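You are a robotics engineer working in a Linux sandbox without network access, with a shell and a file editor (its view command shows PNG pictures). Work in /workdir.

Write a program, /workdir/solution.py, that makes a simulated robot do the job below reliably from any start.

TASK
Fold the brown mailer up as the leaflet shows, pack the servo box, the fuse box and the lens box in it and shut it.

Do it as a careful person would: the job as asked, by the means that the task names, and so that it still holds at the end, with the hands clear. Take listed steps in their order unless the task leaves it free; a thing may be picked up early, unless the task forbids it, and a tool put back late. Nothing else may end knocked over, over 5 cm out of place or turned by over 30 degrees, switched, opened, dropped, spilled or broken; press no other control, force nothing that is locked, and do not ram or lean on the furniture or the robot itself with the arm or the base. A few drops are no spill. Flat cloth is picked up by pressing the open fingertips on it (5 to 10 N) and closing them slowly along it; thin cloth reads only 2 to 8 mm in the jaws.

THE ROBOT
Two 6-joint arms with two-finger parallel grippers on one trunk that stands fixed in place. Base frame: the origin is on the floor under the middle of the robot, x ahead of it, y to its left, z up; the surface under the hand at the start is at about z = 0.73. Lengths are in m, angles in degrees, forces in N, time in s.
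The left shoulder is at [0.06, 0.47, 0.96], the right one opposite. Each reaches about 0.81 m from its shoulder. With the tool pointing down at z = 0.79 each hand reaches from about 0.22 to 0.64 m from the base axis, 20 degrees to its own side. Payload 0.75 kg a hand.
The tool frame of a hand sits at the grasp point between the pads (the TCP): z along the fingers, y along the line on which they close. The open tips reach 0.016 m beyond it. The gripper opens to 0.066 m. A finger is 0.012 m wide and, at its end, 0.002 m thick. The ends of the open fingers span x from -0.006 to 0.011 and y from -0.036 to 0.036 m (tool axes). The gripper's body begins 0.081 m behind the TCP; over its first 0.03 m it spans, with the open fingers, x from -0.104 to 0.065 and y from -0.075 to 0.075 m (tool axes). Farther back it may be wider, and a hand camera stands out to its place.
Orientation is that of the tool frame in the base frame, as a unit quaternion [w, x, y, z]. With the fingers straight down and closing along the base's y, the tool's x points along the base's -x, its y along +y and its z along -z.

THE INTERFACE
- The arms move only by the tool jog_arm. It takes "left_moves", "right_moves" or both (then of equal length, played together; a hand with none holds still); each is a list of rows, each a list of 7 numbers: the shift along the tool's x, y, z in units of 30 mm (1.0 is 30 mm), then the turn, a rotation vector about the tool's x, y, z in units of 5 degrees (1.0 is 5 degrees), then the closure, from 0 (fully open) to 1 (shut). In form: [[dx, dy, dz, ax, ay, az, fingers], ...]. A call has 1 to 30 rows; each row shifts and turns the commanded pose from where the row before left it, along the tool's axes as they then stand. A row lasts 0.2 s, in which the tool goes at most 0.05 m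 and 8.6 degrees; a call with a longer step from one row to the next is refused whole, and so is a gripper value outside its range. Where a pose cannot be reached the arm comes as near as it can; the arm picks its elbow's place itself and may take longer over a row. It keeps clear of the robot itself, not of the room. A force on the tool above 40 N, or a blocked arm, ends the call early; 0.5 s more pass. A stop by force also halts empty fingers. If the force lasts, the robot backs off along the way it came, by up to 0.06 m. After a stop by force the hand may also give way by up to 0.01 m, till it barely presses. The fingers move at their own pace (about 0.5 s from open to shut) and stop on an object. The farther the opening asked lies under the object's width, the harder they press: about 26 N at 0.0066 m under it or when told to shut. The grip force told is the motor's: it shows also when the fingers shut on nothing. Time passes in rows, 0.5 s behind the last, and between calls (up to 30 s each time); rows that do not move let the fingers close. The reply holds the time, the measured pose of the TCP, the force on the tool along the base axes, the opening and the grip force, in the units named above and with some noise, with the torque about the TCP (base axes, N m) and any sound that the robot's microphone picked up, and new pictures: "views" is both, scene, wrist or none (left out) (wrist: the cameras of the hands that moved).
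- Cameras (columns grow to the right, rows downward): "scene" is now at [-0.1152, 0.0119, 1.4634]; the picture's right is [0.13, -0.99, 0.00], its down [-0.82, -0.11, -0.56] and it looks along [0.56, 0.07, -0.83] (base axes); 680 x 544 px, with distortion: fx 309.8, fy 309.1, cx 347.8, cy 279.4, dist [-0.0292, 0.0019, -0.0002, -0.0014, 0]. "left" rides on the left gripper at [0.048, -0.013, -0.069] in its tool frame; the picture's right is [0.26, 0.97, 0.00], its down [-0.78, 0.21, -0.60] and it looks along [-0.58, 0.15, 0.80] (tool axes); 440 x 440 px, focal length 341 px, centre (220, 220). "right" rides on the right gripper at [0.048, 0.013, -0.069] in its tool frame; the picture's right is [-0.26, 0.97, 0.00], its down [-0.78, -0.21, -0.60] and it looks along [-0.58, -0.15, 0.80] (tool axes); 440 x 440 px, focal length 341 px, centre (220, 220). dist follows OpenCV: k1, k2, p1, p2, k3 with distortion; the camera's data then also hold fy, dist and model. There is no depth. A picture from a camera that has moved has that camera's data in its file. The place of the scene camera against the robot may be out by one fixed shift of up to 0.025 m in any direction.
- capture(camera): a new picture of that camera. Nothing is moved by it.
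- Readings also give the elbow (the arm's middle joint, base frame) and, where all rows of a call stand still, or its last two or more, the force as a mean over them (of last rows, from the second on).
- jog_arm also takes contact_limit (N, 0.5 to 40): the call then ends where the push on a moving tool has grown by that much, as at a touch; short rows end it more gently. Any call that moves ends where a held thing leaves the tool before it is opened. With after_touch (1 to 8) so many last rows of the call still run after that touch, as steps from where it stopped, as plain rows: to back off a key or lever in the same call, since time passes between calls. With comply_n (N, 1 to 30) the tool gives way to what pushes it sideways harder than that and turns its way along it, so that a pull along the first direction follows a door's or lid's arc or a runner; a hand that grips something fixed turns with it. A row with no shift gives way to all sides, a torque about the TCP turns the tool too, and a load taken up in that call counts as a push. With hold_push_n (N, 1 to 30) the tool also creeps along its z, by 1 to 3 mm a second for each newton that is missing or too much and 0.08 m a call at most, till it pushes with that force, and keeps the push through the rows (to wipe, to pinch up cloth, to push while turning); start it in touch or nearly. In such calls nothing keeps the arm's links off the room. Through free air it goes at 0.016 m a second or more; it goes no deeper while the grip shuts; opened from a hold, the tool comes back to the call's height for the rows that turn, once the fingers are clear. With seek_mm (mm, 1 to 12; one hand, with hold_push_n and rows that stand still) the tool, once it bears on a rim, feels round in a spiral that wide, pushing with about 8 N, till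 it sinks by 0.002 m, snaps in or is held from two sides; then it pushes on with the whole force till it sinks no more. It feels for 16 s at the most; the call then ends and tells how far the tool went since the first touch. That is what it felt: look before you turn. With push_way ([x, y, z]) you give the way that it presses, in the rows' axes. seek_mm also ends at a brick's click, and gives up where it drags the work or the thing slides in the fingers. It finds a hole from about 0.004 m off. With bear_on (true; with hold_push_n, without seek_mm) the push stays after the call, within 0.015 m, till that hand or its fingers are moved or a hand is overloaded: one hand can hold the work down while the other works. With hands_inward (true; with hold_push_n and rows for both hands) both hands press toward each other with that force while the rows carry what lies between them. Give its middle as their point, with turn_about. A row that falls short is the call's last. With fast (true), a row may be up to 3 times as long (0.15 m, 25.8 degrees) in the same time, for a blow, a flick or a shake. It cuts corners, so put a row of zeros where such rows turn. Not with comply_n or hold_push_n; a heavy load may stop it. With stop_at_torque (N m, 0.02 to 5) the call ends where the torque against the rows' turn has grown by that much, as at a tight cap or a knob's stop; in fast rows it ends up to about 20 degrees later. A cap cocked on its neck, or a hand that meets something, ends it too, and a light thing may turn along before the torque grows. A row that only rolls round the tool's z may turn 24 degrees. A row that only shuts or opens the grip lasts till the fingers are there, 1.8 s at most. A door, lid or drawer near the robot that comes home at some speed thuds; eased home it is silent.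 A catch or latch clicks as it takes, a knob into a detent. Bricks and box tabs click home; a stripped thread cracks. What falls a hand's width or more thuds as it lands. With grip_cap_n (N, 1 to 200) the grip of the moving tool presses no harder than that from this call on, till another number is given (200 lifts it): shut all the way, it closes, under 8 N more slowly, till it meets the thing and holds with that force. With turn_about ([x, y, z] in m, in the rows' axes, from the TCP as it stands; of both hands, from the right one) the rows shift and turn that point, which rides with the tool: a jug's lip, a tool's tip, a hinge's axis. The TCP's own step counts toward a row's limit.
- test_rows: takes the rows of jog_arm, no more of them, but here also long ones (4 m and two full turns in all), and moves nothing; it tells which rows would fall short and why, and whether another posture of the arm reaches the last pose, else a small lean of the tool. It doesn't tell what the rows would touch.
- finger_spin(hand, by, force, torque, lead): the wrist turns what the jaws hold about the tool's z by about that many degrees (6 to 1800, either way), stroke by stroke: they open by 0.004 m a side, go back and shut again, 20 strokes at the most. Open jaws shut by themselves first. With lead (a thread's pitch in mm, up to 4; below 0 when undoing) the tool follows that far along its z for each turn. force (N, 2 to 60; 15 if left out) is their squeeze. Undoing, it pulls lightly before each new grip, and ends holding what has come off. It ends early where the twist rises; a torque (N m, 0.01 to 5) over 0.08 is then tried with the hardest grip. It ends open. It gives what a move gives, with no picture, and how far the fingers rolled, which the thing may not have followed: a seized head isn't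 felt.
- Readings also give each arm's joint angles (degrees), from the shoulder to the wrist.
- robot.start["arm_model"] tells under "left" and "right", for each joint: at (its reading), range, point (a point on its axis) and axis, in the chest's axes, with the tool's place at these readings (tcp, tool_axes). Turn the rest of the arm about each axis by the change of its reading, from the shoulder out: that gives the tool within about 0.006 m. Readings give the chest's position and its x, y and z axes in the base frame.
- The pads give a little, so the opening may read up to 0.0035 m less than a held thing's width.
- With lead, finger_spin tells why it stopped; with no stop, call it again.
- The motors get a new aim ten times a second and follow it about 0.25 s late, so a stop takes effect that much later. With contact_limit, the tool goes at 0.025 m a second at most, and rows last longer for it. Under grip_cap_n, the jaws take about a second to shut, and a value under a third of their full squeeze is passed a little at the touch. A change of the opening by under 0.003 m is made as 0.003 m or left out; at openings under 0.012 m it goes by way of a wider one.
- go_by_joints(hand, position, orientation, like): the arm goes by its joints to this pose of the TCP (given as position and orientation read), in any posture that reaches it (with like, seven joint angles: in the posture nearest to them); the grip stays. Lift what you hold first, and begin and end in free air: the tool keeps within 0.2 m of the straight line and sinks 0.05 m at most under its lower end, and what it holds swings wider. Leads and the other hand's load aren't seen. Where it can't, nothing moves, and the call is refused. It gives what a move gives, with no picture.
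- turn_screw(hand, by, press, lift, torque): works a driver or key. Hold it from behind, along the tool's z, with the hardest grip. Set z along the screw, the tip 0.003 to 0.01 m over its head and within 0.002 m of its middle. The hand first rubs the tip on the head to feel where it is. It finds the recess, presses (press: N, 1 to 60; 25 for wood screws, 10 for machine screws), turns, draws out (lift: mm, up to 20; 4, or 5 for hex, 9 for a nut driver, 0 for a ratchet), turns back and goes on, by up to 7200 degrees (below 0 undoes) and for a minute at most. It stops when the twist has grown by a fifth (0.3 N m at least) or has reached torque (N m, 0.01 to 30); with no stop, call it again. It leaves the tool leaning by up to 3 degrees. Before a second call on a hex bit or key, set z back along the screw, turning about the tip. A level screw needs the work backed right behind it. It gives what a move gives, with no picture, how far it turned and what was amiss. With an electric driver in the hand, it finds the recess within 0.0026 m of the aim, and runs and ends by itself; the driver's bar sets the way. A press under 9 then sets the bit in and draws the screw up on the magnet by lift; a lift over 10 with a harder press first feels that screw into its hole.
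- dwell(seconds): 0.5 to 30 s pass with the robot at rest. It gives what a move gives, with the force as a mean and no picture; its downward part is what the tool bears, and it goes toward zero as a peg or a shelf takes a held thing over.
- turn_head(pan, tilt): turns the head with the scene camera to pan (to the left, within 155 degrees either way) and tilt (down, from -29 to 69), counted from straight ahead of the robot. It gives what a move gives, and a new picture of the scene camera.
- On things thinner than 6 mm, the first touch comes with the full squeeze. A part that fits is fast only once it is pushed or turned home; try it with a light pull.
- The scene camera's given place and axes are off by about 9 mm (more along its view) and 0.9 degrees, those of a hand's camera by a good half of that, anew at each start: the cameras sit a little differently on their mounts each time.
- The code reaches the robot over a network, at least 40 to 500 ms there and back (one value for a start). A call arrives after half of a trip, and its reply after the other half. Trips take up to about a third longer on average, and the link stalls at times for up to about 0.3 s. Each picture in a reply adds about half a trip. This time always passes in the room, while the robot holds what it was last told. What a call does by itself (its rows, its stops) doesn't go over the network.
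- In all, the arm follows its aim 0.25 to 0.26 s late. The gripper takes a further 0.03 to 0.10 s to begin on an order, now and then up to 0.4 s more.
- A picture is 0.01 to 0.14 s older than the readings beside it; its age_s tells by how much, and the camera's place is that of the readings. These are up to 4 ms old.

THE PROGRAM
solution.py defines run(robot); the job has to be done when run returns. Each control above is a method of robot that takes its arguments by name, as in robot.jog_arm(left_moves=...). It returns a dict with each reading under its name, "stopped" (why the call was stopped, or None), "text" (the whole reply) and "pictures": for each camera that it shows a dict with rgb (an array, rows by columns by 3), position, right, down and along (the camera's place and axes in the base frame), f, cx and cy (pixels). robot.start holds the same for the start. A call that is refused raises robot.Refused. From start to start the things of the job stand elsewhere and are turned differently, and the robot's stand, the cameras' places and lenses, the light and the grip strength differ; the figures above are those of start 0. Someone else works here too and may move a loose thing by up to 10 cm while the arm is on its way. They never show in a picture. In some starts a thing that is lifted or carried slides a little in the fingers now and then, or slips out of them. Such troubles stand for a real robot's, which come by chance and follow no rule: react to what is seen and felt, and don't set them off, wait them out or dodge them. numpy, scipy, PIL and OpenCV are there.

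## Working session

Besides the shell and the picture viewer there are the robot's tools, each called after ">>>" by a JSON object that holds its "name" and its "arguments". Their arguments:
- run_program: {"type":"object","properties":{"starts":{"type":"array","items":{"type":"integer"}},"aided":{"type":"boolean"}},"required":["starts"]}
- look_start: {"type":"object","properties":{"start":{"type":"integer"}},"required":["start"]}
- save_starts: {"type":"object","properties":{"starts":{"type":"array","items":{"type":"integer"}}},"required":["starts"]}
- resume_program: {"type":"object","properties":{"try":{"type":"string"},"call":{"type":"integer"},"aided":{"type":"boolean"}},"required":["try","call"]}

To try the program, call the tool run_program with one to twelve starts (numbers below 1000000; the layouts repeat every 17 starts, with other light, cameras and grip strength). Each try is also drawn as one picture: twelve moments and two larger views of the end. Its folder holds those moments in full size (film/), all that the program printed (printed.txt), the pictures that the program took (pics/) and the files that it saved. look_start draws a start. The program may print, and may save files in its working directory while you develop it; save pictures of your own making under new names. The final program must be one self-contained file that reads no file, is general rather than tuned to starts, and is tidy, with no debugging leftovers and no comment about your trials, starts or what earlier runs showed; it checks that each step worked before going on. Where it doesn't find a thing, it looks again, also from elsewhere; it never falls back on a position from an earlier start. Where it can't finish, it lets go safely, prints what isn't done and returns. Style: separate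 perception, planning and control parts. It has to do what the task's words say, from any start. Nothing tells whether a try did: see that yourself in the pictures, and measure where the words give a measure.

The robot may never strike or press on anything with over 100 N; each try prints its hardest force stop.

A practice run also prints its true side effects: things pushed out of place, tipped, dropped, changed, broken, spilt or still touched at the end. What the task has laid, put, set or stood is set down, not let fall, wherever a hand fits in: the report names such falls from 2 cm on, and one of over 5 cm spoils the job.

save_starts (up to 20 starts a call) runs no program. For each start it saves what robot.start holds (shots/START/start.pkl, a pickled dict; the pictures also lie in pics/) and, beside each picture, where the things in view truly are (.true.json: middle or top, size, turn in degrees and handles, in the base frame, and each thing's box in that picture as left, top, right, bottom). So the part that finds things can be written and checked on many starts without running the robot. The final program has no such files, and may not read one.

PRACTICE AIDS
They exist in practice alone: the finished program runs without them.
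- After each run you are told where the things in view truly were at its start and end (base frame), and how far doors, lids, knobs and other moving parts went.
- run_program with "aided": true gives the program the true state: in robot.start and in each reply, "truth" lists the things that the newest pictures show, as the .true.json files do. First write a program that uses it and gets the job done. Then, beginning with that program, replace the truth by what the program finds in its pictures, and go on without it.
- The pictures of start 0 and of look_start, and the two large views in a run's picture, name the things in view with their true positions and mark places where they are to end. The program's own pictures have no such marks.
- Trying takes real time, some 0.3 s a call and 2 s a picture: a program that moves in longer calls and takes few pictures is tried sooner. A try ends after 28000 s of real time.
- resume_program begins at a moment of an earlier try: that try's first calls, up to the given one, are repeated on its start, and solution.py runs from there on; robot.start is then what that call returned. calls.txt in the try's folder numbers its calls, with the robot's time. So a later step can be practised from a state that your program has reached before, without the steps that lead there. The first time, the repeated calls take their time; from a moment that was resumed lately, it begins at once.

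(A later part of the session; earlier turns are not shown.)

```bash
cd /workdir && cat src/f_plan.py src/k_control.py; cat dev/hook.py dev/mk.py dev/L dev/lib.py
```

```text
# ----------------------------------------------------------------------------
# Planning
# ----------------------------------------------------------------------------

def attitude(hand, lean, pitch=0, spin=0):
    """Tool axes in the mailer's frame, from fingers down and closing along v.

    The hand leans toward its own side and pitches toward the lid; a spin of 90 degrees
    turns its camera toward its own side.
    """
    s = SIDE[hand]
    return rot(Y, pitch) @ rot(X, -s * lean) @ rot(Z, -s * spin) @ DOWN


def finger_cloud(pose, finger=0):
    plus, minus = both_fingers(FINGER_POINTS, FULL_OPENING * (1 - pose.grip))
    return pose.position + {1: plus, -1: minus, 0: np.vstack([plus, minus])}[finger] @ pose.axes.T


def body_cloud(pose):
    return pose.position + BODY_POINTS @ pose.axes.T


def distance_map(outline):
    """Distance (m) from an outline on a millimetre grid, with the grid's corner."""
    corner = outline[:, :2].min(0) - 40 * MM
    cells = (outline[:, 1::-1] - corner[::-1]) / MM
    outside = np.ones(tuple(np.ceil(cells.max(0)[::-1]).astype(int) + 41), np.uint8)
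    cv2.fillPoly(outside, [np.round(cells).astype(np.int32)], 0)
    return cv2.distanceTransform(outside, cv2.DIST_L2, 5) * MM, corner


PANEL_DISTANCE = {name: distance_map(panel.outline) for name, panel in PANELS.items()}


def beside_panel(name, flat):
    """How far points in flat coordinates lie beside a panel's outline (40 mm at most)."""
    distance, corner = PANEL_DISTANCE[name]
    cells = np.clip(np.round((flat[:, :2] - corner) / MM).astype(int), 0, np.array(distance.shape) - 1)
    return distance[cells[:, 0], cells[:, 1]]


def panel_gap(frames, name, points):
    flat = (points - frames[name][1]) @ frames[name][0]
    return np.hypot(beside_panel(name, flat), flat[:, 2] - CARD / 2).min() - CARD / 2


def pushing_pose(belief, hinge, angle, spot, axes, grip=1.0, finger=0, panel=None, folds=None):
    """The pose whose fingers hold a hinge at an angle by bearing on a panel's outer face.

    The fingertip is near `spot` (flat u, v in mm); where the finger's flank would meet the panel first,
    the hand stands back by that much.
    """
    panel = panel or hinge
    rotation, shift = belief.frames({**(folds or {}), hinge: angle})[panel]
    pose = at_tip(rotation @ vec(*spot, 0) * MM + shift, axes, grip, finger)
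    flat = (finger_cloud(pose, finger) - shift) @ rotation
    intrusion = flat[beside_panel(panel, flat) < 1.5 * MM, 2].max(initial=0)
    return pose._replace(position=pose.position - intrusion * rotation[:, 2])



JOINT_RANGE = np.radians([(-170, 170), (-100, 68), (22, 160), (-165, 165), (8, 122), (-170, 170)])
CLEARANCE = 14 * MM


def reachable_joints(hand, pose):
    q = upright_joints(hand, pose.position, pose.axes)
    return q if q is not None and np.all((q > JOINT_RANGE[:, 0]) & (q < JOINT_RANGE[:, 1])) else None


def arm_cloud(hand, joints, grip):
    """Points on the fingers, the hand and the forearm."""
    position, axes, pivots, directions = chain(hand, joints)
    pose = Pose(position, axes, grip)
    ring = 35 * MM * np.array([directions[2], -directions[2], *(s * np.cross(*directions[2:4]) for s in (1, -1))])
    forearm = (np.linspace(pivots[2], pivots[3], 16)[:, None] + ring).reshape(-1, 3)
    return np.vstack([finger_cloud(pose)[::4], body_cloud(pose), forearm])


class Obstacles:
    """What a travelling hand keeps clear of: the mailer, the table with its things, and the robot."""

    def __init__(self, frames, others, load=None):
        self.frames, self.others = frames, cKDTree(others)
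        self.load = np.zeros((0, 3)) if load is None else load

    def gap(self, hand, joints, grip):
        position, axes = chain(hand, joints)[:2]
        points = np.vstack([arm_cloud(hand, joints, grip), position + self.load @ axes.T])
        plate = np.hypot(np.maximum(points[:, 0] - 0.18, 0), np.maximum(points[:, 2] - 0.83, 0))
        return min(points[:, 2].min() - TABLE, plate.min(),
                   self.others.query(points[::2], distance_upper_bound=0.04)[0].min() - 5 * MM,
                   *(panel_gap(self.frames, name, points) for name in PANELS))


def joint_line(start, end, step=np.radians(6)):
    return np.linspace(start, end, 2 + int(np.abs(end - start).max() / step))[1:]


def plan_route(obstacles, hand, start, goal, places):
    """Poses that lead from one pose to another through free air, by way of some of the given places."""
    ends = [upright_joints(hand, pose.position, pose.axes) for pose in (start, goal)]
    if ends[0] is None or ends[1] is None:
        raise Failure(f"the {hand} arm cannot reach {np.round(goal.position, 3)}")
    stops = [shifted(pose, Z * lift) for pose in (start, goal) for lift in (0.05, 0.12)]
    stops += [Pose(place, axes, goal.grip) for place in places for axes in (start.axes, goal.axes, DOWN)]
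    nodes = ends + [q for q in (reachable_joints(hand, stop) for stop in stops) if q is not None]
    grip = min(start.grip, goal.grip)
    gaps = [min(obstacles.gap(hand, q, grip), 1.5 * CLEARANCE) for q in nodes]
    places = [chain(hand, q)[0] for q in nodes]

    def cost(a, b):
        return 0.05 + np.linalg.norm(places[a] - places[b]) + 0.08 * np.abs(nodes[a] - nodes[b]).max()

    def free(a, b):
        line = joint_line(nodes[a], nodes[b], np.radians(2))
        needed = np.minimum(CLEARANCE, np.minimum(gaps[a] - MM + 0.5 * MM * np.arange(len(line)),
                                                  gaps[b] - MM + 0.5 * MM * np.arange(len(line))[::-1]))
        return all(obstacles.gap(hand, q, grip) >= need for q, need in zip(line[:-1], needed))

    queue, done = [(0.0, 0.0, [0])], {k for k in range(2, len(nodes)) if gaps[k] < CLEARANCE}
    while queue:
        _, spent, route = heapq.heappop(queue)
        last = route[-1]
        if last in done or (len(route) > 1 and not free(route[-2], last)):
            continue
        if last == 1:
            return [Pose(*chain(hand, q)[:2], goal.grip)
                    for a, b in zip(route, route[1:]) for q in joint_line(nodes[a], nodes[b])]
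        done.add(last)
        for k in set(range(len(nodes))) - done:
            heapq.heappush(queue, (spent + cost(last, k) + cost(k, 1), spent + cost(last, k), route + [k]))
    raise Failure(f"no free way for the {hand} hand")

# ----------------------------------------------------------------------------
# Control
# ----------------------------------------------------------------------------

SAG_PER_METRE = np.radians([0, 2.65, 1.3, 5.5, 5.5, 0])
UNLOADED_PLAY = np.radians([0.3, 0.22, 0.29, 0.22, 0.13, 0.34])
JOINT_STIFFNESS = vec(55, 265, 227, 37, 37, 10)


def blend(a, b, share):
    swing = from_rotvec(share * to_rotvec(a.axes.T @ b.axes))
    return Pose(a.position + share * (b.position - a.position), a.axes @ swing, b.grip)


def steps_between(a, b, step, step_angle):
    angle = np.degrees(np.linalg.norm(to_rotvec(a.axes.T @ b.axes)))
    return max(1, int(np.ceil(max(np.linalg.norm(b.position - a.position) / step, angle / step_angle) - 1e-6)))


def subdivide(paths, step, step_angle):
    """The paths of one or two hands, cut together into short steps; their first poses are left out."""
    length = max(len(path) for path in paths.values())
    paths = {hand: path + path[-1:] * (length - len(path)) for hand, path in paths.items()}
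    fine = {hand: [] for hand in paths}
    for k in range(1, length):
        count = max(steps_between(path[k - 1], path[k], step, step_angle) for path in paths.values())
        for hand, path in paths.items():
            fine[hand] += [blend(path[k - 1], path[k], (i + 1) / count) for i in range(count)]
    return fine


def jog_row(a, b):
    shift = a.axes.T @ (b.position - a.position) / 0.03
    swing = np.degrees(to_rotvec(a.axes.T @ b.axes)) / 5
    return [float(value) for value in (*shift, *swing, b.grip)]


class Arm:
    """What an arm was last told: the true pose wanted, and the command that makes up for its errors.

    `push` is the force that the hand is to exert at `pusher`, a point in the tool's frame.
    """

    def __init__(self, hand, goal, command, joints):
        self.hand, self.goal, self.command, self.joints = hand, goal, command, joints
        self.slack, self.push, self.pusher = np.zeros(6), np.zeros(3), TIP
        self.carrying = False

    def command_for(self, pose, belief):
        zeros, foot = belief.x[ZEROS[self.hand]], belief.x[FOOT[self.hand]]
        true = inverse_kinematics(self.hand, pose.position - foot, pose.axes, self.joints + zeros)
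        if true is None:
            raise Failure(f"the {self.hand} arm cannot reach {np.round(pose.position, 3)}")
        tool, axes, pivots, directions = chain(self.hand, true)
        sag = SAG_PER_METRE * (directions * np.cross(tool - 0.12 * axes[:, 2] - pivots, -Z)).sum(1)
        torques = (directions * np.cross(tool + axes @ self.pusher - pivots, self.push)).sum(1)
        joints = true - zeros + torques / JOINT_STIFFNESS
        play = UNLOADED_PLAY + 0.42 * np.abs(sag)
        self.slack = np.clip(self.slack + 6 * (joints - self.joints), -play, play)
        self.joints, self.goal = joints, pose
        return Pose(*chain(self.hand, joints + self.slack - sag)[:2], pose.grip)


class Rig:
    """Moves the hands in true coordinates, with the calibration held in the belief."""

    def __init__(self, robot):
        self.robot, self.reply, self.belief, self.arms = robot, robot.start, Belief(), {}
        self.clicks = 0
        for hand in SIDE:
            self.resync(hand, 0.0)

    def call(self, name, **arguments):
        try:
            reply = getattr(self.robot, name)(**arguments)
        except self.robot.Refused as refusal:
            raise Failure(f"{name} was refused ({refusal})") from refusal
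        self.clicks += str(reply.get("heard")).count("click")
        self.reply = {**self.reply, "pictures": {}, **reply}
        return self.reply

    def resync(self, hand, grip, command=None):
        """Takes the arm's command to be its measured pose, as it is after a stop."""
        command = command or Pose(*read_pose(self.reply, hand), grip)
        self.arms[hand] = Arm(hand, self.pose(hand, grip), command, read_joints(self.reply, hand))

    def pose(self, hand, grip=None):
        tool = self.belief.arm(hand, read_joints(self.reply, hand))[:2]
        return Pose(*tool, self.arms[hand].goal.grip if grip is None else grip)

    def goal(self, hand):
        return self.arms[hand].goal

    def opening(self, hand):
        return self.reply[hand + "_gripper_width"]

    def tip(self, hand, finger=0):
        position, axes, _ = self.pose(hand)
        return position + axes @ (TIP + Y * finger * self.opening(hand) / 2)

    def force(self, hand):
        return vec(*self.reply[hand + "_contact_force"])

    def lag(self, hand):
        return self.pose(hand).position - self.goal(hand).position

    def jump(self, hand, pose):
        """Goes by the joints to a pose in free air; the command is then known exactly."""
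        self.command_by_joints(hand, pose)
        self.resync(hand, self.goal(hand).grip, self.arms[hand].command)

    def command_by_joints(self, hand, pose):
        x, y, z, w = Rotation.from_matrix(pose.axes).as_quat()
        self.call("go_by_joints", hand=hand, position=[float(c) for c in pose.position],
                  orientation=[float(c) for c in (w, x, y, z)])
        self.arms[hand].command = pose._replace(grip=self.arms[hand].command.grip)

    def move(self, paths, step=0.03, step_angle=6.5, hold=0, **options):
        """Moves one or both hands along straight lines through poses."""
        wanted = subdivide({h: [self.goal(h)] + list(path) for h, path in paths.items()}, step, step_angle)
        commands = {h: [self.arms[h].command_for(p, self.belief) for p in path]
                    for h, path in wanted.items()}
        self.follow({h: path + path[-1:] * hold for h, path in commands.items()}, options)

    def follow(self, commands, options):
        while any(commands.values()):
            commands = subdivide({h: [self.arms[h].command] + path for h, path in commands.items()}, 0.048, 8.4)
            played = self.play({h: path[:30] for h, path in commands.items()}, options)
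            commands = {h: path[played:] for h, path in commands.items()}

    def play(self, commands, options):
        """Sends one call's worth of commands and tells how many of them were carried out."""
        rows = {h + "_moves": [jog_row(a, b) for a, b in zip([self.arms[h].command] + path, path)]
                for h, path in commands.items()}
        reply = self.call("jog_arm", **rows, **options)
        stop = reply["stopped"] or ("out of reach" if "out of reach" in reply["text"] else "")
        row = re.search(r"stopped in row (\d+)", reply["text"])
        played = int(row.group(1)) if row else max(len(path) for path in commands.values())
        for hand, path in commands.items():
            self.arms[hand].command = path[played - 1]
        if "left the tool" in stop and not any(self.arms[hand].carrying for hand in commands):
            self.take_up_again(commands)
        elif stop:
            for hand in SIDE:
                self.resync(hand, self.arms[hand].command.grip)
            raise Failure(f"a move was cut short ({stop})")
        return played

    def take_up_again(self, moving):
        """Restores the commands that a harmless stop has reset to where the hands then were."""
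        wanted = {hand: arm.command for hand, arm in self.arms.items()}
        for hand, arm in self.arms.items():
            arm.command = Pose(*read_pose(self.reply, hand), wanted[hand].grip)
            if hand not in moving:
                self.follow({hand: [wanted[hand]]}, {})
        for hand in moving:
            self.command_by_joints(hand, wanted[hand])

    def go(self, hand, *poses, **options):
        return self.move({hand: poses}, **options)

    def shift(self, hand, by, **options):
        return self.go(hand, shifted(self.goal(hand), by), **options)

    def grip(self, hand, grip, hold=2, **options):
        return self.go(hand, self.goal(hand)._replace(grip=grip), hold=hold, **options)

    def land(self, hand, pose, step=0.004, **options):
        """Goes slowly to a nearby pose, making up for how far the hand now is beside its goal."""
        self.go(hand, shifted(pose, -self.lag(hand) * (1, 1, 0)), step=step, **options)

    def back_out(self, hand, distance, **options):
        self.shift(hand, -distance * self.goal(hand).axes[:, 2], **options)

    def exert(self, hand, force, finger=0):
        """Sets the force that a fingertip is to exert in the moves that follow."""
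        self.arms[hand].push = np.zeros(3) + force
        self.arms[hand].pusher = TIP + Y * finger * self.opening(hand) / 2

    def press(self, hand, force, finger=0):
        """Makes a hand push down with a force where it stands; 0 lets go."""
        start = self.arms[hand].push
        for share in (0.4, 1.0) if force else (1.0,):
            self.exert(hand, start + share * (-Z * force - start), finger)
            self.go(hand, self.goal(hand))

    def pressing(self, hand):
        return self.arms[hand].push.any()

    def wait(self, seconds):
        self.call("dwell", seconds=seconds)

    def view(self, camera):
        return View(camera, self.call("capture", camera=camera))

import pickle, base64, zlib, time as _time
np.set_printoptions(precision=1, suppress=True, linewidth=200)
LOG = open('log.txt', 'w')
_print = print
def print(*a):
    LOG.write(' '.join(str(x) for x in a) + '\n'); LOG.flush()
def fmt(v, n=0): return ','.join(f'{x:.{n}f}' for x in v)
TRUE_NAME = {'front': 'front wall', 'back': 'back wall', 'lid': 'lid', 'tuck': 'tuck flap'}
for _s in SIDE:
    TRUE_NAME.update({_s + ' front ear': _s + ' front ear', _s + ' back ear': _s + ' back ear', _s + ' wing': _s + ' lid wing',
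                      _s + ' outer': _s + ' outer wall', _s + ' top': _s + ' wall top', _s + ' inner': _s + ' inner wall'})
def short(n): return ''.join(w[0] for w in n.split())
class Dev:
    calls = 0; truth = {}; seen = set(); derived = set(); log = []; verbose = True; finger = {}; tag = ''
def absorb(r):
    Dev.seen = set(); Dev.derived = set()
    for t in r.get('truth', []):
        n = t['name'].replace('brown mailer ', ''); Dev.truth[n] = t; Dev.seen.add(n)
    m = Dev.truth.get('brown mailer')
    for w, sign in (('front', -1), ('back', 1)):
        ears = [Dev.truth[f'{s} {w} ear'] for s in SIDE if f'{s} {w} ear' in Dev.seen]
        if m and ears and w + ' wall' not in Dev.seen and Dev.truth.get(w + ' wall', {}).get('now', 0) > 30:
            a = np.mean([vec(*e['axis']) * np.sign(e['axis'][2]) for e in ears], 0); u = rot(Z, m['yaw'] + 90) @ X
            Dev.truth[w + ' wall'] = dict(Dev.truth[w + ' wall'], now=round(float(np.degrees(np.arctan2(a[2], sign * a @ u))), 1)); Dev.derived.add(w + ' wall')
def true_folds(seen=False): return {n: Dev.truth[t]['now'] for n, t in TRUE_NAME.items() if t in Dev.truth and (not seen or t in Dev.seen | Dev.derived)}
def true_text():
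    m = Dev.truth.get('brown mailer')
    if not m: return ''
    return f"M{fmt(1000*vec(*m['centre']))},{m['yaw']+90:.0f},t{m['tilt']:.0f} " + ' '.join(f"{short(n)}={a:.0f}" for n, a in true_folds(True).items() if abs(a) > 0.9)
_call = Rig.call
def call(self, name, **kw):
    r = _call(self, name, **kw); Dev.calls += 1; absorb(r)
    hands = [h for h in SIDE if h + '_moves' in kw]
    Dev.log.append(dict(n=Dev.calls, name=name, reply={k: v for k, v in r.items() if k not in ('truth',)}, truth=dict(Dev.truth), seen=set(Dev.seen), x=self.belief.x.copy(), cov=self.belief.cov.copy() if name == 'capture' else None,
                        arms={h: (self.arms[h].joints.copy(), self.arms[h].slack.copy(), self.arms[h].push.copy()) for h in hands}, tag=Dev.tag))
    extra = [l[:110] for l in r['text'].split('\n') if not l.startswith(('time', 'left_', 'right_', 'chest', 'head pan', 'left joints allow', 'right joints allow')) and 'stops so far' not in l]
    if name == 'capture': extra = [kw['camera']]
    out = f"#{Dev.calls} {Dev.tag}"
    for h in hands:
        out += f" {h[0]}:{fmt(1000*self.belief.axes.T@(self.tip(h,Dev.finger.get(h,0))-self.belief.origin))} e{fmt(1000*self.lag(h))} F{fmt(r[h+'_contact_force'])} w{1000*self.opening(h):.1f}/{r[h+'_finger_force']:.0f}"
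    if Dev.verbose or (extra and name != 'capture'): print(out, true_text(), *extra)
    return r
Rig.call = call
def cheat(rig, pose=True):
    b = rig.belief
    for n, a in true_folds().items(): b.reset(FOLD[n], np.radians(a), 1e-4)
    if pose:
        m = Dev.truth['brown mailer']; src = [vec(0, 0)]; dst = [vec(*m['centre'][:2])]
        fr = panel_frames(np.zeros(3), np.eye(3), {n: b.x[k] for n, k in FOLD.items()})
        piv = {'front': (-56.5, 0), 'back': (56.5, 0), 'left outer': (0, 93), 'right outer': (0, -93)}
        for n, p in piv.items():
            if TRUE_NAME[n] in Dev.seen: src.append(vec(*p) * MM); dst.append(vec(*Dev.truth[TRUE_NAME[n]]['pivot'][:2]))
        src, dst = np.array(src), np.array(dst); a, c = src - src.mean(0), dst - dst.mean(0); y0 = np.radians(m['yaw'] + 90)
        yaw = np.arctan2((a[:, 0] * c[:, 1] - a[:, 1] * c[:, 0]).sum() + 0.004 * np.sin(y0), (a * c).sum() + 0.004 * np.cos(y0))
        return vec(*(dst.mean(0) - turn(Z, yaw)[:2, :2] @ src.mean(0)), yaw)
def sync(rig):
    rig.belief.reset(POSE, cheat(rig), (0.5 * MM, 0.5 * MM, 0.005))
def checkpoint(rig, name, extra=None):
    arms = {h: dict(a.__dict__, goal=tuple(a.goal), command=tuple(a.command)) for h, a in rig.arms.items()}
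    pickle.dump(dict(calls=Dev.calls, truth=Dev.truth, x=rig.belief.x, cov=rig.belief.cov, arms=arms, extra=extra), open(f'state_{name}.pkl', 'wb'))
    print(f'== {name} at call {Dev.calls}', true_text())
def begin(robot):
    rig = Rig(robot); extra = None
    if STATE:
        s = pickle.loads(zlib.decompress(base64.b64decode(STATE)))
        Dev.calls, Dev.truth, rig.belief.x, rig.belief.cov, extra = s['calls'], s['truth'], s['x'], s['cov'], s['extra']
        for h, a in s['arms'].items(): rig.arms[h].__dict__.update(a, goal=Pose(*a['goal']), command=Pose(*a['command']))
    absorb(robot.start)
    return rig, extra
def run(robot):
    rig, extra = begin(robot)
    try: main(rig, extra)
    except Exception:
        import traceback; print(traceback.format_exc()); _print('FAILED')
    pickle.dump(Dev.log, open('log.pkl', 'wb'))
_move = Rig.move
def move(self, paths, *a, **kw):
    if self.belief.spread(POSE)[0] < 0.02:
        fr = self.belief.frames(); up = [n for n in PANELS if fr[n][0][2, 2] < 0.95]; low = {}
        fine = subdivide({h: [self.goal(h)] + list(p) for h, p in paths.items()}, 0.02, 10)
        for h, path in fine.items():
            o = OTHER[h]; tree = cKDTree(body_cloud(fine[o][-1] if o in fine else self.goal(o)))
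            for p in path:
                B = body_cloud(p); g = {short(n): panel_gap(fr, n, B) for n in up}
                g['table'] = B[:, 2].min() - TABLE; g['hand'] = tree.query(B[::3], distance_upper_bound=0.03)[0].min()
                g['plate'] = np.hypot(np.maximum(B[:, 0] - 0.18, 0), np.maximum(B[:, 2] - 0.83, 0)).min()
                for k, v in g.items(): low[h[0] + ':' + k] = min(low.get(h[0] + ':' + k, 1), v)
        bad = [f'{k}={1000*v:.0f}' for k, v in low.items() if v < 0.006]
        if bad: print('   near', *bad)
    return _move(self, paths, *a, **kw)
Rig.move = move
#!/usr/bin/env python3
"""mk.py experiment.py [run stage]: src + hook + experiment -> solution.py"""
import sys,glob,zlib,base64,pickle,py_compile
src=''.join(open(f).read() for f in sorted(glob.glob('/workdir/src/[a-y]_*.py')))
state=''
if len(sys.argv)>2:
    d=sorted(glob.glob('/workdir/runs/'+sys.argv[2]+'*'))[0]; raw=open(f'{d}/state_{sys.argv[3]}.pkl','rb').read(); state=base64.b64encode(zlib.compress(raw)).decode()
    print('resume',d.split('/')[-1],'call',pickle.loads(raw)['calls'])
open('/workdir/solution.py','w').write(src+f'\nSTATE="{state}"\n'+open('/workdir/dev/hook.py').read()+''.join(open('/workdir/dev/'+f).read() for f in sys.argv[1].split(',')))
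py_compile.compile('/workdir/solution.py',doraise=True)
#!/bin/bash
# L [from [to]]: log of the newest run
d=$(ls -dt /workdir/runs/* | head -1); echo $d
awk -v a=${1:-0} -v b=${2:-99999} '/^#/{n=substr($1,2)+0} n>=a && n<=b' $d/log.txt | sed -E "s/ M([0-9]+,-?[0-9]+),73[12],/ M\1,/; s/,t0//" | sed -E "s/ (lfe|l|rw)=-?[015]\b//g" | cut -c1-${3:-220}
import glob,pickle,sys,time,json
def load(extra=()):
    ns={}
    for f in sorted(glob.glob('/workdir/src/[a-y]_*.py'))+list(extra): exec(compile(open(f).read(),f,'exec'),ns)
    return ns
globals().update({k:v for k,v in load().items() if not k.startswith('__')})
np.set_printoptions(precision=3,suppress=True,linewidth=200)
def solve(hand,pose,near=None):
    s=SIDE[hand]
    if near is None:
        near=np.radians([-s*55,0,90,0,60,0]); q=inverse_kinematics(hand,pose.position,pose.axes,near)
        if q is None: return None
        if q[4]<0: q=q+[0,0,0,np.pi,0,np.pi]; q[4]*=-1
        q[3]=wrap(q[3]); q[5]=wrap(q[5]); return q
    return inverse_kinematics(hand,pose.position,pose.axes,near)
def mk(x=0.385,y=0.0,yaw=0,**f):
    b=Belief(); b.x[:3]=x,y,np.radians(yaw)
    for n,a in f.items():
        for m in HINGES:
            if ''.join(w[0] for w in m.split())==n: b.x[FOLD[m]]=np.radians(a)
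    return b
def gaps(b,pose,folds=None,touch=(),other=None,tipfree=0.0):
    fr=b.frames(folds); F=finger_cloud(pose); B=body_cloud(pose); tipp=pose.position+pose.axes@TIP
    Fs=F[(tipp-F)@pose.axes[:,2]>=tipfree-1e-9][::3]; out={}
    for n in PANELS:
        out[n]=panel_gap(fr,n,B if n in touch else np.vstack([B,Fs]))
    out['table']=B[:,2].min()-TABLE
    out['plate']=np.hypot(np.maximum(B[:,0]-0.18,0),np.maximum(B[:,2]-0.83,0)).min()
    if other is not None: out['hand']=cKDTree(np.vstack([body_cloud(other),finger_cloud(other)[::8]])).query(np.vstack([B,F[::8]]),distance_upper_bound=0.06)[0].min()
    return out
def worst(g,n=3): return ' '.join(f'{k}={1000*v:.0f}' for k,v in sorted(g.items(),key=lambda kv:kv[1])[:n])
```

```bash
cd /workdir && cat dev/x0.py dev/x1.py dev/x3.py dev/s0.py
```

```text
def look_pose(hand, target, distance, axes, grip=0.0):
    s = SIDE[hand]
    return Pose(target - axes @ (vec(0.048, -s * 0.013, -0.069) + distance * vec(-0.58, s * 0.15, 0.80)), axes, grip)
def home(hand): return Pose(vec(0.33, SIDE[hand] * 0.30, 0.96), DOWN, 0.0)
def calibrate(rig):
    for h in SIDE: rig.jump(h, home(h))
    v = rig.view('scene'); b = rig.belief
    p, s = match_blank(b, v, np.radians(np.arange(-180, 180, 3)))
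    b.reset(POSE, p, (0.05, 0.05, 0.3)); b, n = fit_blank(b, v)
    t = cheat(rig); H = np.eye(55)[:3]; K = b.cov @ H.T @ np.linalg.inv(H @ b.cov @ H.T + np.diag([0.0004, 0.0004, 0.004]) ** 2)
    b.x += K @ (t - b.x[:3]); b.cov = b.cov - K @ H @ b.cov; rig.belief = b
    for h, s in SIDE.items():
        for lean, pitch, spin, aim, dist in ((15, 20, 0, (120, 30), 0.3), (35, 0, -20, (130, 60), 0.2), (5, 0, 40, (40, 70), 0.26), (0, 0, 90, (60, 40), 0.3), (5, -15, 150, (30, 100), 0.24), (0, -20, 100, (140, 90), 0.18)):
            rig.go(h, look_pose(h, rig.belief.point(aim[0], s * aim[1], 0), dist, attitude(h, lean, pitch, spin)), hold=1)
            v = rig.view(h); b = rig.belief
            p, sc = match_blank(b, v, b.x[2] + np.radians(np.arange(-12, 13, 3)))
            b2, n = fit_blank(b, v, p if b.spread(ZEROS[h]).max() > 0.015 else None)
            if n > 60: rig.belief = b2
        rig.go(h, home(h))
def T(t): Dev.tag = t
def look(rig): rig.view('scene'); sync(rig)
def ready(rig, hand, axes, grip):
    return Pose(rig.belief.point(-10, SIDE[hand] * 230, 190), axes, grip)
def above(pose, back=0.06): return shifted(pose, -back * pose.axes[:, 2] + Z * 0.02)
def approach(rig, hand, pose, back=0.06, direct=False):
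    pose = shifted(pose, Z * max(0, TABLE + 0.004 - finger_cloud(pose)[:, 2].min()))
    rig.go(hand, *([] if direct else rig.swing(hand, ready(rig, hand, pose.axes, pose.grip))), above(pose, back), pose)
def retire(rig, hand, back=0.06, far=True):
    rig.arms[hand].push = np.zeros(3); pose = rig.goal(hand)
    rig.go(hand, shifted(pose, Z * 0.008), above(pose, back), *([ready(rig, hand, pose.axes, pose.grip)] if far else []))
def anchor(rig, hand, u, v, lean, pitch, spin, force=12):
    b = rig.belief; T('anchor'); Dev.finger[hand] = 0
    approach(rig, hand, at_tip(b.point(u, SIDE[hand] * v, 12), b.axes @ attitude(hand, lean, pitch, spin)))
    rig.shift(hand, -Z * 8 * MM, step=0.004); rig.press([hand], force); sync(rig)
def slide(rig, ends):
    rig.move({h: [p] for h, p in ends.items()}, step=0.008)
    for _ in range(2):
        rig.move({h: [shifted(rig.goal(h), (ends[h].position - rig.pose(h).position) * (1, 1, 0))] for h in ends}, step=0.004)
def drag(rig, x, y, yaw=0):
    b = rig.belief; T('drag')
    for h, s in SIDE.items(): approach(rig, h, at_tip(b.point(86, s * 70, 12), attitude(h, 30, 5, 0)))
    rig.move({h: [shifted(rig.goal(h), -Z * 8 * MM)] for h in SIDE}, step=0.004); rig.press(list(SIDE), 4)
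    start = b.x[:3].copy(); end = vec(x, y, np.radians(yaw)); ends = {}
    for h, s in SIDE.items():
        at = lambda p: vec(*p[:2], 0) + turn(Z, p[2]) @ vec(86, s * 70, 0) * MM
        ends[h] = shifted(rig.goal(h), at(end) - at(start))
    slide(rig, ends)
    for h in SIDE: rig.arms[h].push = np.zeros(3)
    rig.move({h: [shifted(rig.pose(h), Z * 0.01), above(rig.goal(h)), ready(rig, h, rig.goal(h).axes, 1.0)] for h in SIDE})
    look(rig)
def swung(pose, pivot, axis, angle):
    R = rot(axis, angle); return Pose(pivot + R @ (pose.position - pivot), R @ pose.axes, pose.grip)
def hinge_axes(out, flip, roll, tilt):
    y = out * flip
    return rot(np.cross(out, Z), roll) @ rot(y, tilt) @ np.array([np.cross(y, -Z), y, -Z]).T
def nip(rig, hand, panel, spot, flip, tilt, rolls, force=15, cap=6, gap=4, direct=False, stay=False, cap2=6):
    b = rig.belief; out = b.axes @ PANELS[panel].outward; arm = rig.arms[hand]
    Dev.finger[hand] = -flip; T('nip')
    inner = b.point(*spot, 3.3 + 5.75 * abs(np.sin(np.radians(tilt)))) - (66 - gap) * MM * out
    def pose(roll, width=FULL_OPENING, grip=None):
        p = at_tip(inner + Z * 2.5 * MM * np.sin(np.radians(roll)), hinge_axes(out, flip, roll, tilt), 1 - width / FULL_OPENING, -flip)
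        return p if grip is None else p._replace(grip=grip)
    approach(rig, hand, shifted(pose(-2.7), Z * 8 * MM), direct=direct)
    rig.go(hand, shifted(pose(-2.7), -rig.lag(hand) * (1, 1, 0)), step=0.004)
    for k, roll in enumerate(rolls):
        rig.press([hand], force, -flip); T('shut')
        if k == 0: rig.go(hand, pose(-2.7, (66 - gap - 3) * MM), hold=1, grip_cap_n=200)
        rig.grip(hand, 1.0, hold=3, grip_cap_n=cap)
        for to in (4, roll / 2, roll, roll - 22):
            w = rig.opening(hand); arm.pusher = TIP - Y * flip * w / 2
            if to == roll - 22: arm.push = arm.push * 0.7
            T(f'roll{to:.0f}'); rig.go(hand, pose(to, w, 1.0), step_angle=3.5, grip_cap_n=cap if to == roll - 22 else cap2)
        arm.push = -Z * 4
        T('open'); rig.go(hand, pose(to), *([pose(-2.7)] if k + 1 < len(rolls) or stay else []), step_angle=4, grip_cap_n=200)
def path(rig, hand, poses, tags=None, **kw):
    for k, p in enumerate(poses):
        if tags: T(tags[k])
        rig.go(hand, *p, **kw)
def wide_anchor(rig, hand, force=20, lean=32):
    b = rig.belief; s = SIDE[hand]; T('wide'); Dev.finger[hand] = 0
    approach(rig, hand, at_tip(b.point(0, s * 153, 14), b.axes @ attitude(hand, lean, 0, -90), 0.0))
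    rig.shift(hand, -Z * 8 * MM, step=0.004); rig.press([hand], force); sync(rig)
def raise_back(rig, top=102):
    b = rig.belief; T('under'); Dev.finger['right'] = -1
    axes = b.axes @ attitude('right', 52, 0, 0); along = axes[:, 2]
    approach(rig, 'right', at_tip(b.point(184, -145, 4.5), axes, 0.0, -1))
    def hold(a, grip):
        y = np.cross(along, b.axes @ rot(-Y, a) @ X); y *= -1 / np.linalg.norm(y)
        w = np.degrees(np.arctan(np.tan(np.radians(36)) * np.cos(np.radians(a))))
        return at_tip(b.point(184, -110, 1.5, 'right wing', {'back': a, 'right wing': w}), np.array([np.cross(y, along), y, along]).T, grip, -1)
    rig.go('right', at_tip(b.point(184, -112, 4.5), axes, 0.0, -1), hold(0, 0.0), step=0.006)
    T('pinch'); rig.go('right', *[hold(0, g) for g in np.linspace(0.1, 0.9, 9)])
    rig.go('right', hold(0, 1.0), hold=3, grip_cap_n=14)
    for angles in (np.linspace(8, top, 12), np.linspace(top - 10, top - 42, 4)):
        T(f'back{angles[-1]:.0f}'); rig.go('right', *[hold(a, 1.0) for a in angles], step=0.012)
    T('off'); rig.grip('right', 0.6, grip_cap_n=200); rig.shift('right', -0.05 * along); look(rig)
def push(rig, hand, hinge, top, spot, att, panel=None, gap=0.012, direct=False, stay=False, folds=None, moment=0.0, grip=1.0, finger=0, wait=0):
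    """att: function angle -> (lean, pitch, spin)"""
    b = rig.belief; rest = b.fold(hinge); Dev.finger[hand] = finger; T('push'); arm = rig.arms[hand]
    def pose(a): return pushing_pose(b, hinge, a, spot, b.axes @ attitude(hand, *att(a)), grip, finger, panel, folds)
    def normal(a): return b.frames({**(folds or {}), hinge: a})[panel or hinge][0][:, 2]
    radius = abs((vec(*spot, 0) * MM - PANELS[hinge].hinge) @ PANELS[hinge].outward)
    approach(rig, hand, shifted(pose(rest), -gap * normal(rest)), direct=direct)
    angles = np.linspace(rest, top, 2 + int((top - rest) / 7))
    for part in (angles[:len(angles) // 2], angles[len(angles) // 2:]):
        arm.push = normal(part[-1]) * moment / radius
        T(f'push{part[-1]:.0f}'); rig.go(hand, *[pose(a) for a in part], step=0.012 * min(1, radius / 0.1))
    for k in range(int(np.ceil(wait / 30))): rig.call('dwell', seconds=wait / np.ceil(wait / 30))
    arm.push = np.zeros(3); end = max(rest, 0.55 * top - 15)
    T('back'); rig.go(hand, *[pose(a) for a in np.linspace(top, end, 6)], shifted(pose(end), -gap * normal(end)), step=0.015)
    if not stay: retire(rig, hand)
    look(rig)
def tow(rig, hand, x, y, yaw=0):
    b = rig.belief; T('tow'); rig.press([hand], 9); start = rig.pose(hand)
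    R = rot(Z, yaw) @ b.axes.T; way = vec(x, y, TABLE) - b.origin; goal = rig.goal(hand)
    end = Pose(vec(x, y, TABLE) + R @ (start.position - b.origin), R @ goal.axes, goal.grip); end.position[2] = goal.position[2]
    rig.arms[hand].push = rig.arms[hand].push + 2.7 * way / np.linalg.norm(way)
    slide(rig, {hand: end})
    rig.arms[hand].push = -Z * 9; rig.go(hand, end); rig.press([hand], 20); look(rig)
def curl(rig, hand, v, tilt):
    b = rig.belief; a0 = b.fold('front'); arm = rig.arms[hand]; inward = b.axes @ X
    axes = hinge_axes(-inward, 1, 0, tilt); lift = Z * 5.75 * MM * abs(np.sin(np.radians(tilt)))
    Dev.finger[hand] = 1; h0 = 59 * np.sin(np.radians(a0)) - 4
    def pose(a, back=0):
        h = np.interp(a, (55, 90), (h0, 21)); grip = np.interp(a, (a0, 80), (0, 0.67))
        if a < 84: point = b.point(-115.7, v, 0, 'front', {'front': a}) - Z * h * MM + inward * 0.1 * h * MM
        else: point = b.point(-115.7 + h, v, 0, 'front', {'front': a})
        return shifted(at_tip(point, axes, grip, 1), lift - back * MM * inward)
    T('touch'); arm.push = np.zeros(3); rig.go(hand, pose(a0, 4), grip_cap_n=200)
    arm.pusher = TIP + Y * 0.02; arm.push = 3 * inward; rig.go(hand, pose(a0), hold=1)
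    for part in ((a0 + 5, a0 + 10, a0 + 15), (50, 57, 64), (72, 80, 90), (97, 104, 111), (118, 125, 132, 139)):
        arm.push = 4 * inward if part[-1] <= 90 else b.frames({'front': part[-1]})['front'][0][:, 2] * 0.2 / 0.04
        T(f'over{part[-1]:.0f}'); rig.go(hand, *[pose(a) for a in part], step=0.005)
    rig.call('dwell', seconds=10); arm.push = np.zeros(3)
    T('off'); rig.go(hand, *[pose(a) for a in (125, 110, 95, 80)], pose(80, 10), step=0.008)
def ears(rig, hand, top=150):
    s = SIDE[hand]
    push(rig, hand, hand + ' back ear', top, (82, s * 125), lambda a: vec(43, -10, 75) + vec(9, -4, -13) * min(1, a / 138), moment=0.07, wait=10)
    push(rig, hand, hand + ' front ear', top, (-90, s * 125), lambda a: (35, 5, 70), moment=0.07, wait=10)
def wall_pose(b, hand, t, i0):
    s = SIDE[hand]
    keys = np.array([(0, i0, 44, 0, 90, 0, 0), (45, 48, 30, -8, 125, 0, 0), (80, 70, 12, -20, 172, 0, 4), (90, 80, 6, -24, 180, 55, 8), (90, 100, 3, -24, 180, 58, 8), (90, 135, 0, -24, 180, 46, 8), (90, 160, 0, -24, 180, 28, 8)], float)
    al, be, lean, pitch, spin, w, u = [np.interp(t, range(len(keys)), c) for c in keys.T]
    top = np.interp(be, (i0, 120, 160), (0, 15, 45)); f = {hand + ' outer': al, hand + ' top': top}
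    return pushing_pose(b, hand + ' inner', be - top, (u, s * 196), b.axes @ attitude(hand, lean, pitch, spin), 1 - w / 66, s, folds=f), {**f, hand + ' inner': be - top}
def side_wall(rig, hand, upright=None, stop=6):
    b = rig.belief; s = SIDE[hand]; i0 = b.fold(hand + ' inner'); Dev.finger[hand] = s; arm = rig.arms[hand]
    pose = lambda t: wall_pose(b, hand, t, i0)[0]
    first = pose(0); first = shifted(first, Z * max(0, TABLE + 0.004 - finger_cloud(first)[:, 2].min()))
    T('wall'); approach(rig, hand, shifted(first, b.axes @ Y * s * 0.025))
    for t in np.arange(0.5, stop + 0.01, 0.5):
        T(f'wall{t}'); rig.go(hand, *[pose(x) for x in (t - 0.375, t - 0.25, t - 0.125, t)], step=0.008)
        if t == 3 and upright: T('upright'); upright()
def ear_hold_pose(b, hand, share, lean=55, spin=90, over=10, skew=0):
    s = SIDE[hand]; axes = b.axes @ attitude(hand, lean, 0, spin) @ rot(vec(0.956, 0, 0.292), -s * skew)
    folds = {w: b.fold(w) + share * (92 - b.fold(w)) for w in ('front', 'back')}
    f, k = (b.point(sign * 103.3, s * 133, 1.5, f'{hand} {w} ear', folds) for sign, w in ((-1, 'front'), (1, 'back')))
    width = min(FULL_OPENING, abs((k - f) @ axes[:, 1]) - 14 * MM)
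    flank = TIP + vec(np.sign(spin) * (5.75 + 0.3 * over), 0, -over) * MM
    return Pose((f + k) / 2 - axes @ flank, axes, 1 - width / FULL_OPENING), flank
def hold_ears(rig, hand, force=12):
    b = rig.belief.copy(); T('ears'); Dev.finger[hand] = 0; arm = rig.arms[hand]
    first, arm.pusher = ear_hold_pose(b, hand, 0)
    approach(rig, hand, shifted(first, Z * 0.012)); rig.go(hand, shifted(first, -rig.lag(hand) * (1, 1, 0)), step=0.004)
    arm.push = -Z * 6; rig.go(hand, first, hold=1)
    rig.go(hand, *[ear_hold_pose(b, hand, x)[0] for x in np.arange(0.1, 0.61, 0.1)], step=0.002)
    arm.push = -Z * force; rig.go(hand, rig.goal(hand), hold=1); look(rig)
    return [ear_hold_pose(b, hand, x)[0] for x in np.arange(0.7, 1.01, 0.1)]
def true_box(name):
    t = Dev.truth[name + ' box']; return vec(*t['centre'][:2], TABLE), t['yaw']
def pick(rig, hand, name, across, tilt, spin_near):
    c, yaw = true_box(name); s = SIDE[hand]; T('pick'); Dev.finger[hand] = 0
    yaw = yaw + (90 if across == 'long' else 0)
    yaw = -s * spin_near + wrap(yaw + s * spin_near, 180)
    axes = rot(Z, yaw) @ DOWN @ rot(Y, tilt)
    pose = at_tip(c + Z * 0.007, axes, 0.0)
    rig.go(hand, *rig.swing(hand, shifted(pose, Z * 0.10)), shifted(pose, Z * 0.03)); rig.go(hand, shifted(pose, -rig.lag(hand) * (1, 1, 0)), step=0.01)
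    rig.grip(hand, 1.0, hold=3, grip_cap_n=15); rig.shift(hand, Z * 0.03, step=0.015)
def put(rig, hand, pose, high, width):
    T('put'); rig.go(hand, shifted(rig.goal(hand), Z * (TABLE + high - rig.tip(hand)[2])))
    top = shifted(pose, Z * (TABLE + high - (pose.position + pose.axes @ TIP)[2])); rig.go(hand, *rig.swing(hand, top))
    rig.go(hand, pose, step=0.012); rig.grip(hand, 1 - (width + 8) / 66, grip_cap_n=200); rig.go(hand, top._replace(grip=rig.goal(hand).grip))
def nip_top(rig, hand, roll=42, force=15):
    b = rig.belief; s = SIDE[hand]; out = b.axes @ Y * s; arm = rig.arms[hand]; flip = s
    Dev.finger[hand] = -flip; T('nip')
    inner = b.point(0, s * 152.5, 3.3)
    def pose(roll, width=FULL_OPENING, grip=None):
        p = at_tip(inner + Z * 2.5 * MM * np.sin(np.radians(roll)), hinge_axes(out, flip, roll, 0), 1 - width / FULL_OPENING, -flip)
        return p if grip is None else p._replace(grip=grip)
    approach(rig, hand, shifted(pose(-2.7), Z * 8 * MM))
    for attempt in range(5):
        T('land'); rig.go(hand, shifted(pose(-2.7), -rig.lag(hand) * (1, 1, 0)), step=0.004)
        rig.press([hand], force, -flip); T('shut')
        rig.grip(hand, 1.0, hold=3, grip_cap_n=6); w = rig.opening(hand)
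        if w > 62.6 * MM: break
        arm.push = -Z * 4; T('again'); rig.grip(hand, 0.0, grip_cap_n=200)
        here = rig.tip(hand, -flip); inner = inner + out * ((here - inner) @ out + (2 * MM if w < 52 * MM else w - 63.8 * MM))
        arm.push = np.zeros(3); rig.go(hand, shifted(rig.goal(hand), Z * 8 * MM), shifted(pose(-2.7), Z * 8 * MM), step=0.006)
    for to in (4, roll / 2, roll, roll - 22):
        w = rig.opening(hand); arm.pusher = TIP - Y * flip * w / 2
        if to == roll - 22: arm.push = arm.push * 0.7
        T(f'roll{to:.0f}'); rig.go(hand, pose(to, w, 1.0), step_angle=3.5, grip_cap_n=6)
    arm.push = -Z * 4
    T('open'); rig.go(hand, pose(to), step_angle=4, grip_cap_n=200)
def main(rig, extra):
    anchor(rig, 'left', 180, 40, 35, 0, 0); checkpoint(rig, 'AN')
    g = pry(rig, 'right', 'right wing', 'right wing', (184, -132.4), -1, lambda t: attitude('right', t, 0, 0), [(0, 4, 0, 15), (4, 4, 0, 15), (8, 5, 0, 15), (12, 8, 0, 15), (18, 12, 0, 15), (25, 20, 0, 14), (32, 35, 0, 13), (38, 50, 0, 10), (40, 52, 22, 0)])
    rig.view('right')
WALL_KEYS = np.array([  # outer, top, inner, reach, lean, pitch, spin, width, u, force
    (0, 0, 22, 42, 44, 0, 90, 34, -12, 0), (0, 5, 36, 27, 44, 0, 90, 34, -12, 0), (45, 10, 36, 40, 34, -8, 125, 34, -4, 1.5), (88, 8, 32, 40, 16, -22, 175, 34, 6, 1.5),
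    (68, 2, 26, 10, 18, -22, 175, 34, 6, 0), (90, 10, 30, 10, 14, -24, 180, 34, 8, 3),
    (91, 40, 36, 10, 8, -24, 180, 34, 8, 8), (91, 68, 38, 10, 3, -24, 180, 34, 8, 7), (91, 88, 40, 11, 0, -24, 180, 34, 8, 5),
    (90, 85, 62, 27, 0, -24, 180, 34, 8, 3), (90, 80, 85, 42, 0, -24, 180, 28, 8, 2)], float)
def wall_at(b, hand, t):
    s = SIDE[hand]
    al, top, inner, d, lean, pitch, spin, w, u, force = [np.interp(t, range(len(WALL_KEYS)), c) for c in WALL_KEYS.T]
    f = {hand + ' outer': al, hand + ' top': top, hand + ' inner': inner}
    pose = pushing_pose(b, hand + ' inner', inner, (u, s * (159 + d)), b.axes @ attitude(hand, lean, pitch, spin), 1 - w / 66, s, folds=f)
    pose = shifted(pose, Z * max(0, TABLE + 0.004 - finger_cloud(pose)[:, 2].min()))
    return pose, force * b.frames(f)[hand + ' inner'][0][:, 2]
def wall_steps(rig, hand, ts):
    b = rig.belief; arm = rig.arms[hand]; arm.pusher = TIP + Y * SIDE[hand] * 0.018
    for t in ts:
        T(f'wall{t}'); arm.push = wall_at(b, hand, t)[1]; rig.go(hand, *[wall_at(b, hand, x)[0] for x in (t - 0.375, t - 0.25, t - 0.125, t)], step=0.008, hold=1 if t > 5 else 0)
def main(rig, extra):
    up = [Pose(*p) for p in extra]; h = 'right'; b = rig.belief; arm = rig.arms[h]; Dev.finger[h] = -1
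    first = wall_at(b, h, 0)[0]; first = shifted(first, Z * max(0, TABLE + 0.004 - finger_cloud(first)[:, 2].min()))
    T('wall'); approach(rig, h, shifted(first, b.axes @ Y * -0.025))
    wall_steps(rig, h, np.arange(0.5, 5.01, 0.5))
    rig.go('left', *up[:2], step=0.002, hold=2)
    for k in range(3):
        t = true_folds(); f, k_ = t['front'], t['back']
        if abs(f - 88) < 2.2 and abs(k_ - 88) < 2.2: break
        g = rig.goal('left'); dw = 0.86 * (176 - f - k_) * 0.7; pivot = rig.tip('left')
        g = swung(g, pivot, b.axes @ Y, np.clip(-(k_ - f) * 1.2, -4, 4) * (k < 2))
        rig.go('left', shifted(g, -Z * dw * 0.42 * MM)._replace(grip=min(1, g.grip + dw / 66)), step=0.002, step_angle=2, hold=2)
    sync(rig); checkpoint(rig, 'U')
    wall_steps(rig, h, np.arange(5.5, 8.01, 0.5)); rig.call('dwell', seconds=5); checkpoint(rig, 'T')
    wall_steps(rig, h, np.arange(8.5, 10.01, 0.5)); checkpoint(rig, 'S1'); sync(rig)
    def pinch(z=20): return at_tip(b.point(10, -89.7, z), b.axes @ attitude(h, 0, -24, 180), 1.0)
    arm.push = np.zeros(3); T('pinch'); rig.go(h, pinch()._replace(grip=0.75), hold=2); rig.go(h, pinch(), hold=10); rig.view('right'); checkpoint(rig, 'S2')
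    T('open'); rig.grip(h, 0.6); rig.shift(h, -rig.goal(h).axes[:, 2] * 0.07); rig.call('dwell', seconds=4); rig.view('right')
def camera_pose(hand, target, distance, axes, grip=0.0):
    s = SIDE[hand]
    return Pose(target - axes @ (vec(0.048, -s * 0.013, -0.069) + distance * vec(-0.58, s * 0.15, 0.80)), axes, grip)
def home(hand): return Pose(vec(0.27, SIDE[hand] * 0.40, 0.96), DOWN, 0.0)
def ok(hand, p):
    q = reachable_joints(hand, p)
    if q is None: return False
    c = arm_cloud(hand, q, 0.0)
    return c[:, 2].min() > TABLE + 0.05 and c[c[:, 2] < 1.0, 0].max(initial=0) < 0.56 and np.hypot(np.maximum(c[:, 0] - 0.18, 0), np.maximum(c[:, 2] - 0.83, 0)).min() > 0.02
def vantage(hand, target, dist, lean, pitch, spin):
    opts = sorted(((a, b) for a in range(0, 50, 10) for b in range(-30, 31, 10)), key=lambda o: np.hypot(*o))
    for a, b in opts:
        p = camera_pose(hand, target, dist, attitude(hand, lean + a, pitch + b, spin))
        if ok(hand, p): return p, (a, b)
    return None, None
def err(rig):
    m = Dev.truth['brown mailer']; return fmt((rig.belief.x[:3] - vec(*m['centre'][:2], np.radians(m['yaw'] + 90))) * (1000, 1000, 57.3), 1)
def main(rig, extra):
    Dev.verbose = False
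    for h in SIDE: rig.jump(h, home(h))
    v = rig.view('scene'); b = rig.belief
    p, s = match_blank(b, v, np.radians(np.arange(-180, 180, 3)))
    b.reset(POSE, p, (0.05, 0.05, 0.3)); f = fit_mailer(b, v); rig.belief = f.belief; print('scene', round(s, 2), round(f.score), round(f.share, 2), err(rig))
    for h, s in SIDE.items():
        for lean, pitch, spin, aim, dist in ((15, 20, 0, (120, 30), 0.3), (35, 0, -20, (130, 60), 0.2), (5, 0, 40, (40, 70), 0.26), (0, 0, 90, (60, 40), 0.3), (5, -15, 150, (30, 100), 0.24), (0, -20, 100, (140, 90), 0.18)):
            p, o = vantage(h, rig.belief.point(aim[0], s * aim[1], 0), dist, lean, pitch, spin)
            if p is None: print('none'); continue
            rig.go(h, *rig.swing(h, p), hold=2)
            v = rig.view(h); f = fit_mailer(rig.belief, v)
            if f.share > 0.7: rig.belief = f.belief
            print(h, o, round(f.score), round(f.share, 2), err(rig))
        for name in (('fuse', 'lens') if h == 'left' else ('servo',)):
            t = Dev.truth[name + ' box']; c = vec(*t['centre'][:2], TABLE)
            opts = [at_tip(c + Z * 0.075, rot(Z, t['yaw'] + k) @ DOWN @ rot(Y, tilt), 0.0) for tilt in ((24, 0) if name != 'lens' else (0, 24)) for k in (0, 180, 90, 270)]
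            opts = [p for p in opts if ok(h, p)]
            if not opts: print('no hover', name); continue
            rig.go(h, *rig.swing(h, shifted(opts[0], Z * 0.04)), opts[0], hold=2); Dev.tag = name; rig.view(h); Dev.tag = ''; rig.shift(h, Z * 0.04)
        rig.go(h, *rig.swing(h, home(h)))
    v = rig.view('scene'); f = fit_mailer(rig.belief, v); rig.belief = f.belief; print('scene', round(f.score), round(f.share, 2), err(rig)); Dev.log[-1]['x'] = rig.belief.x.copy()
```

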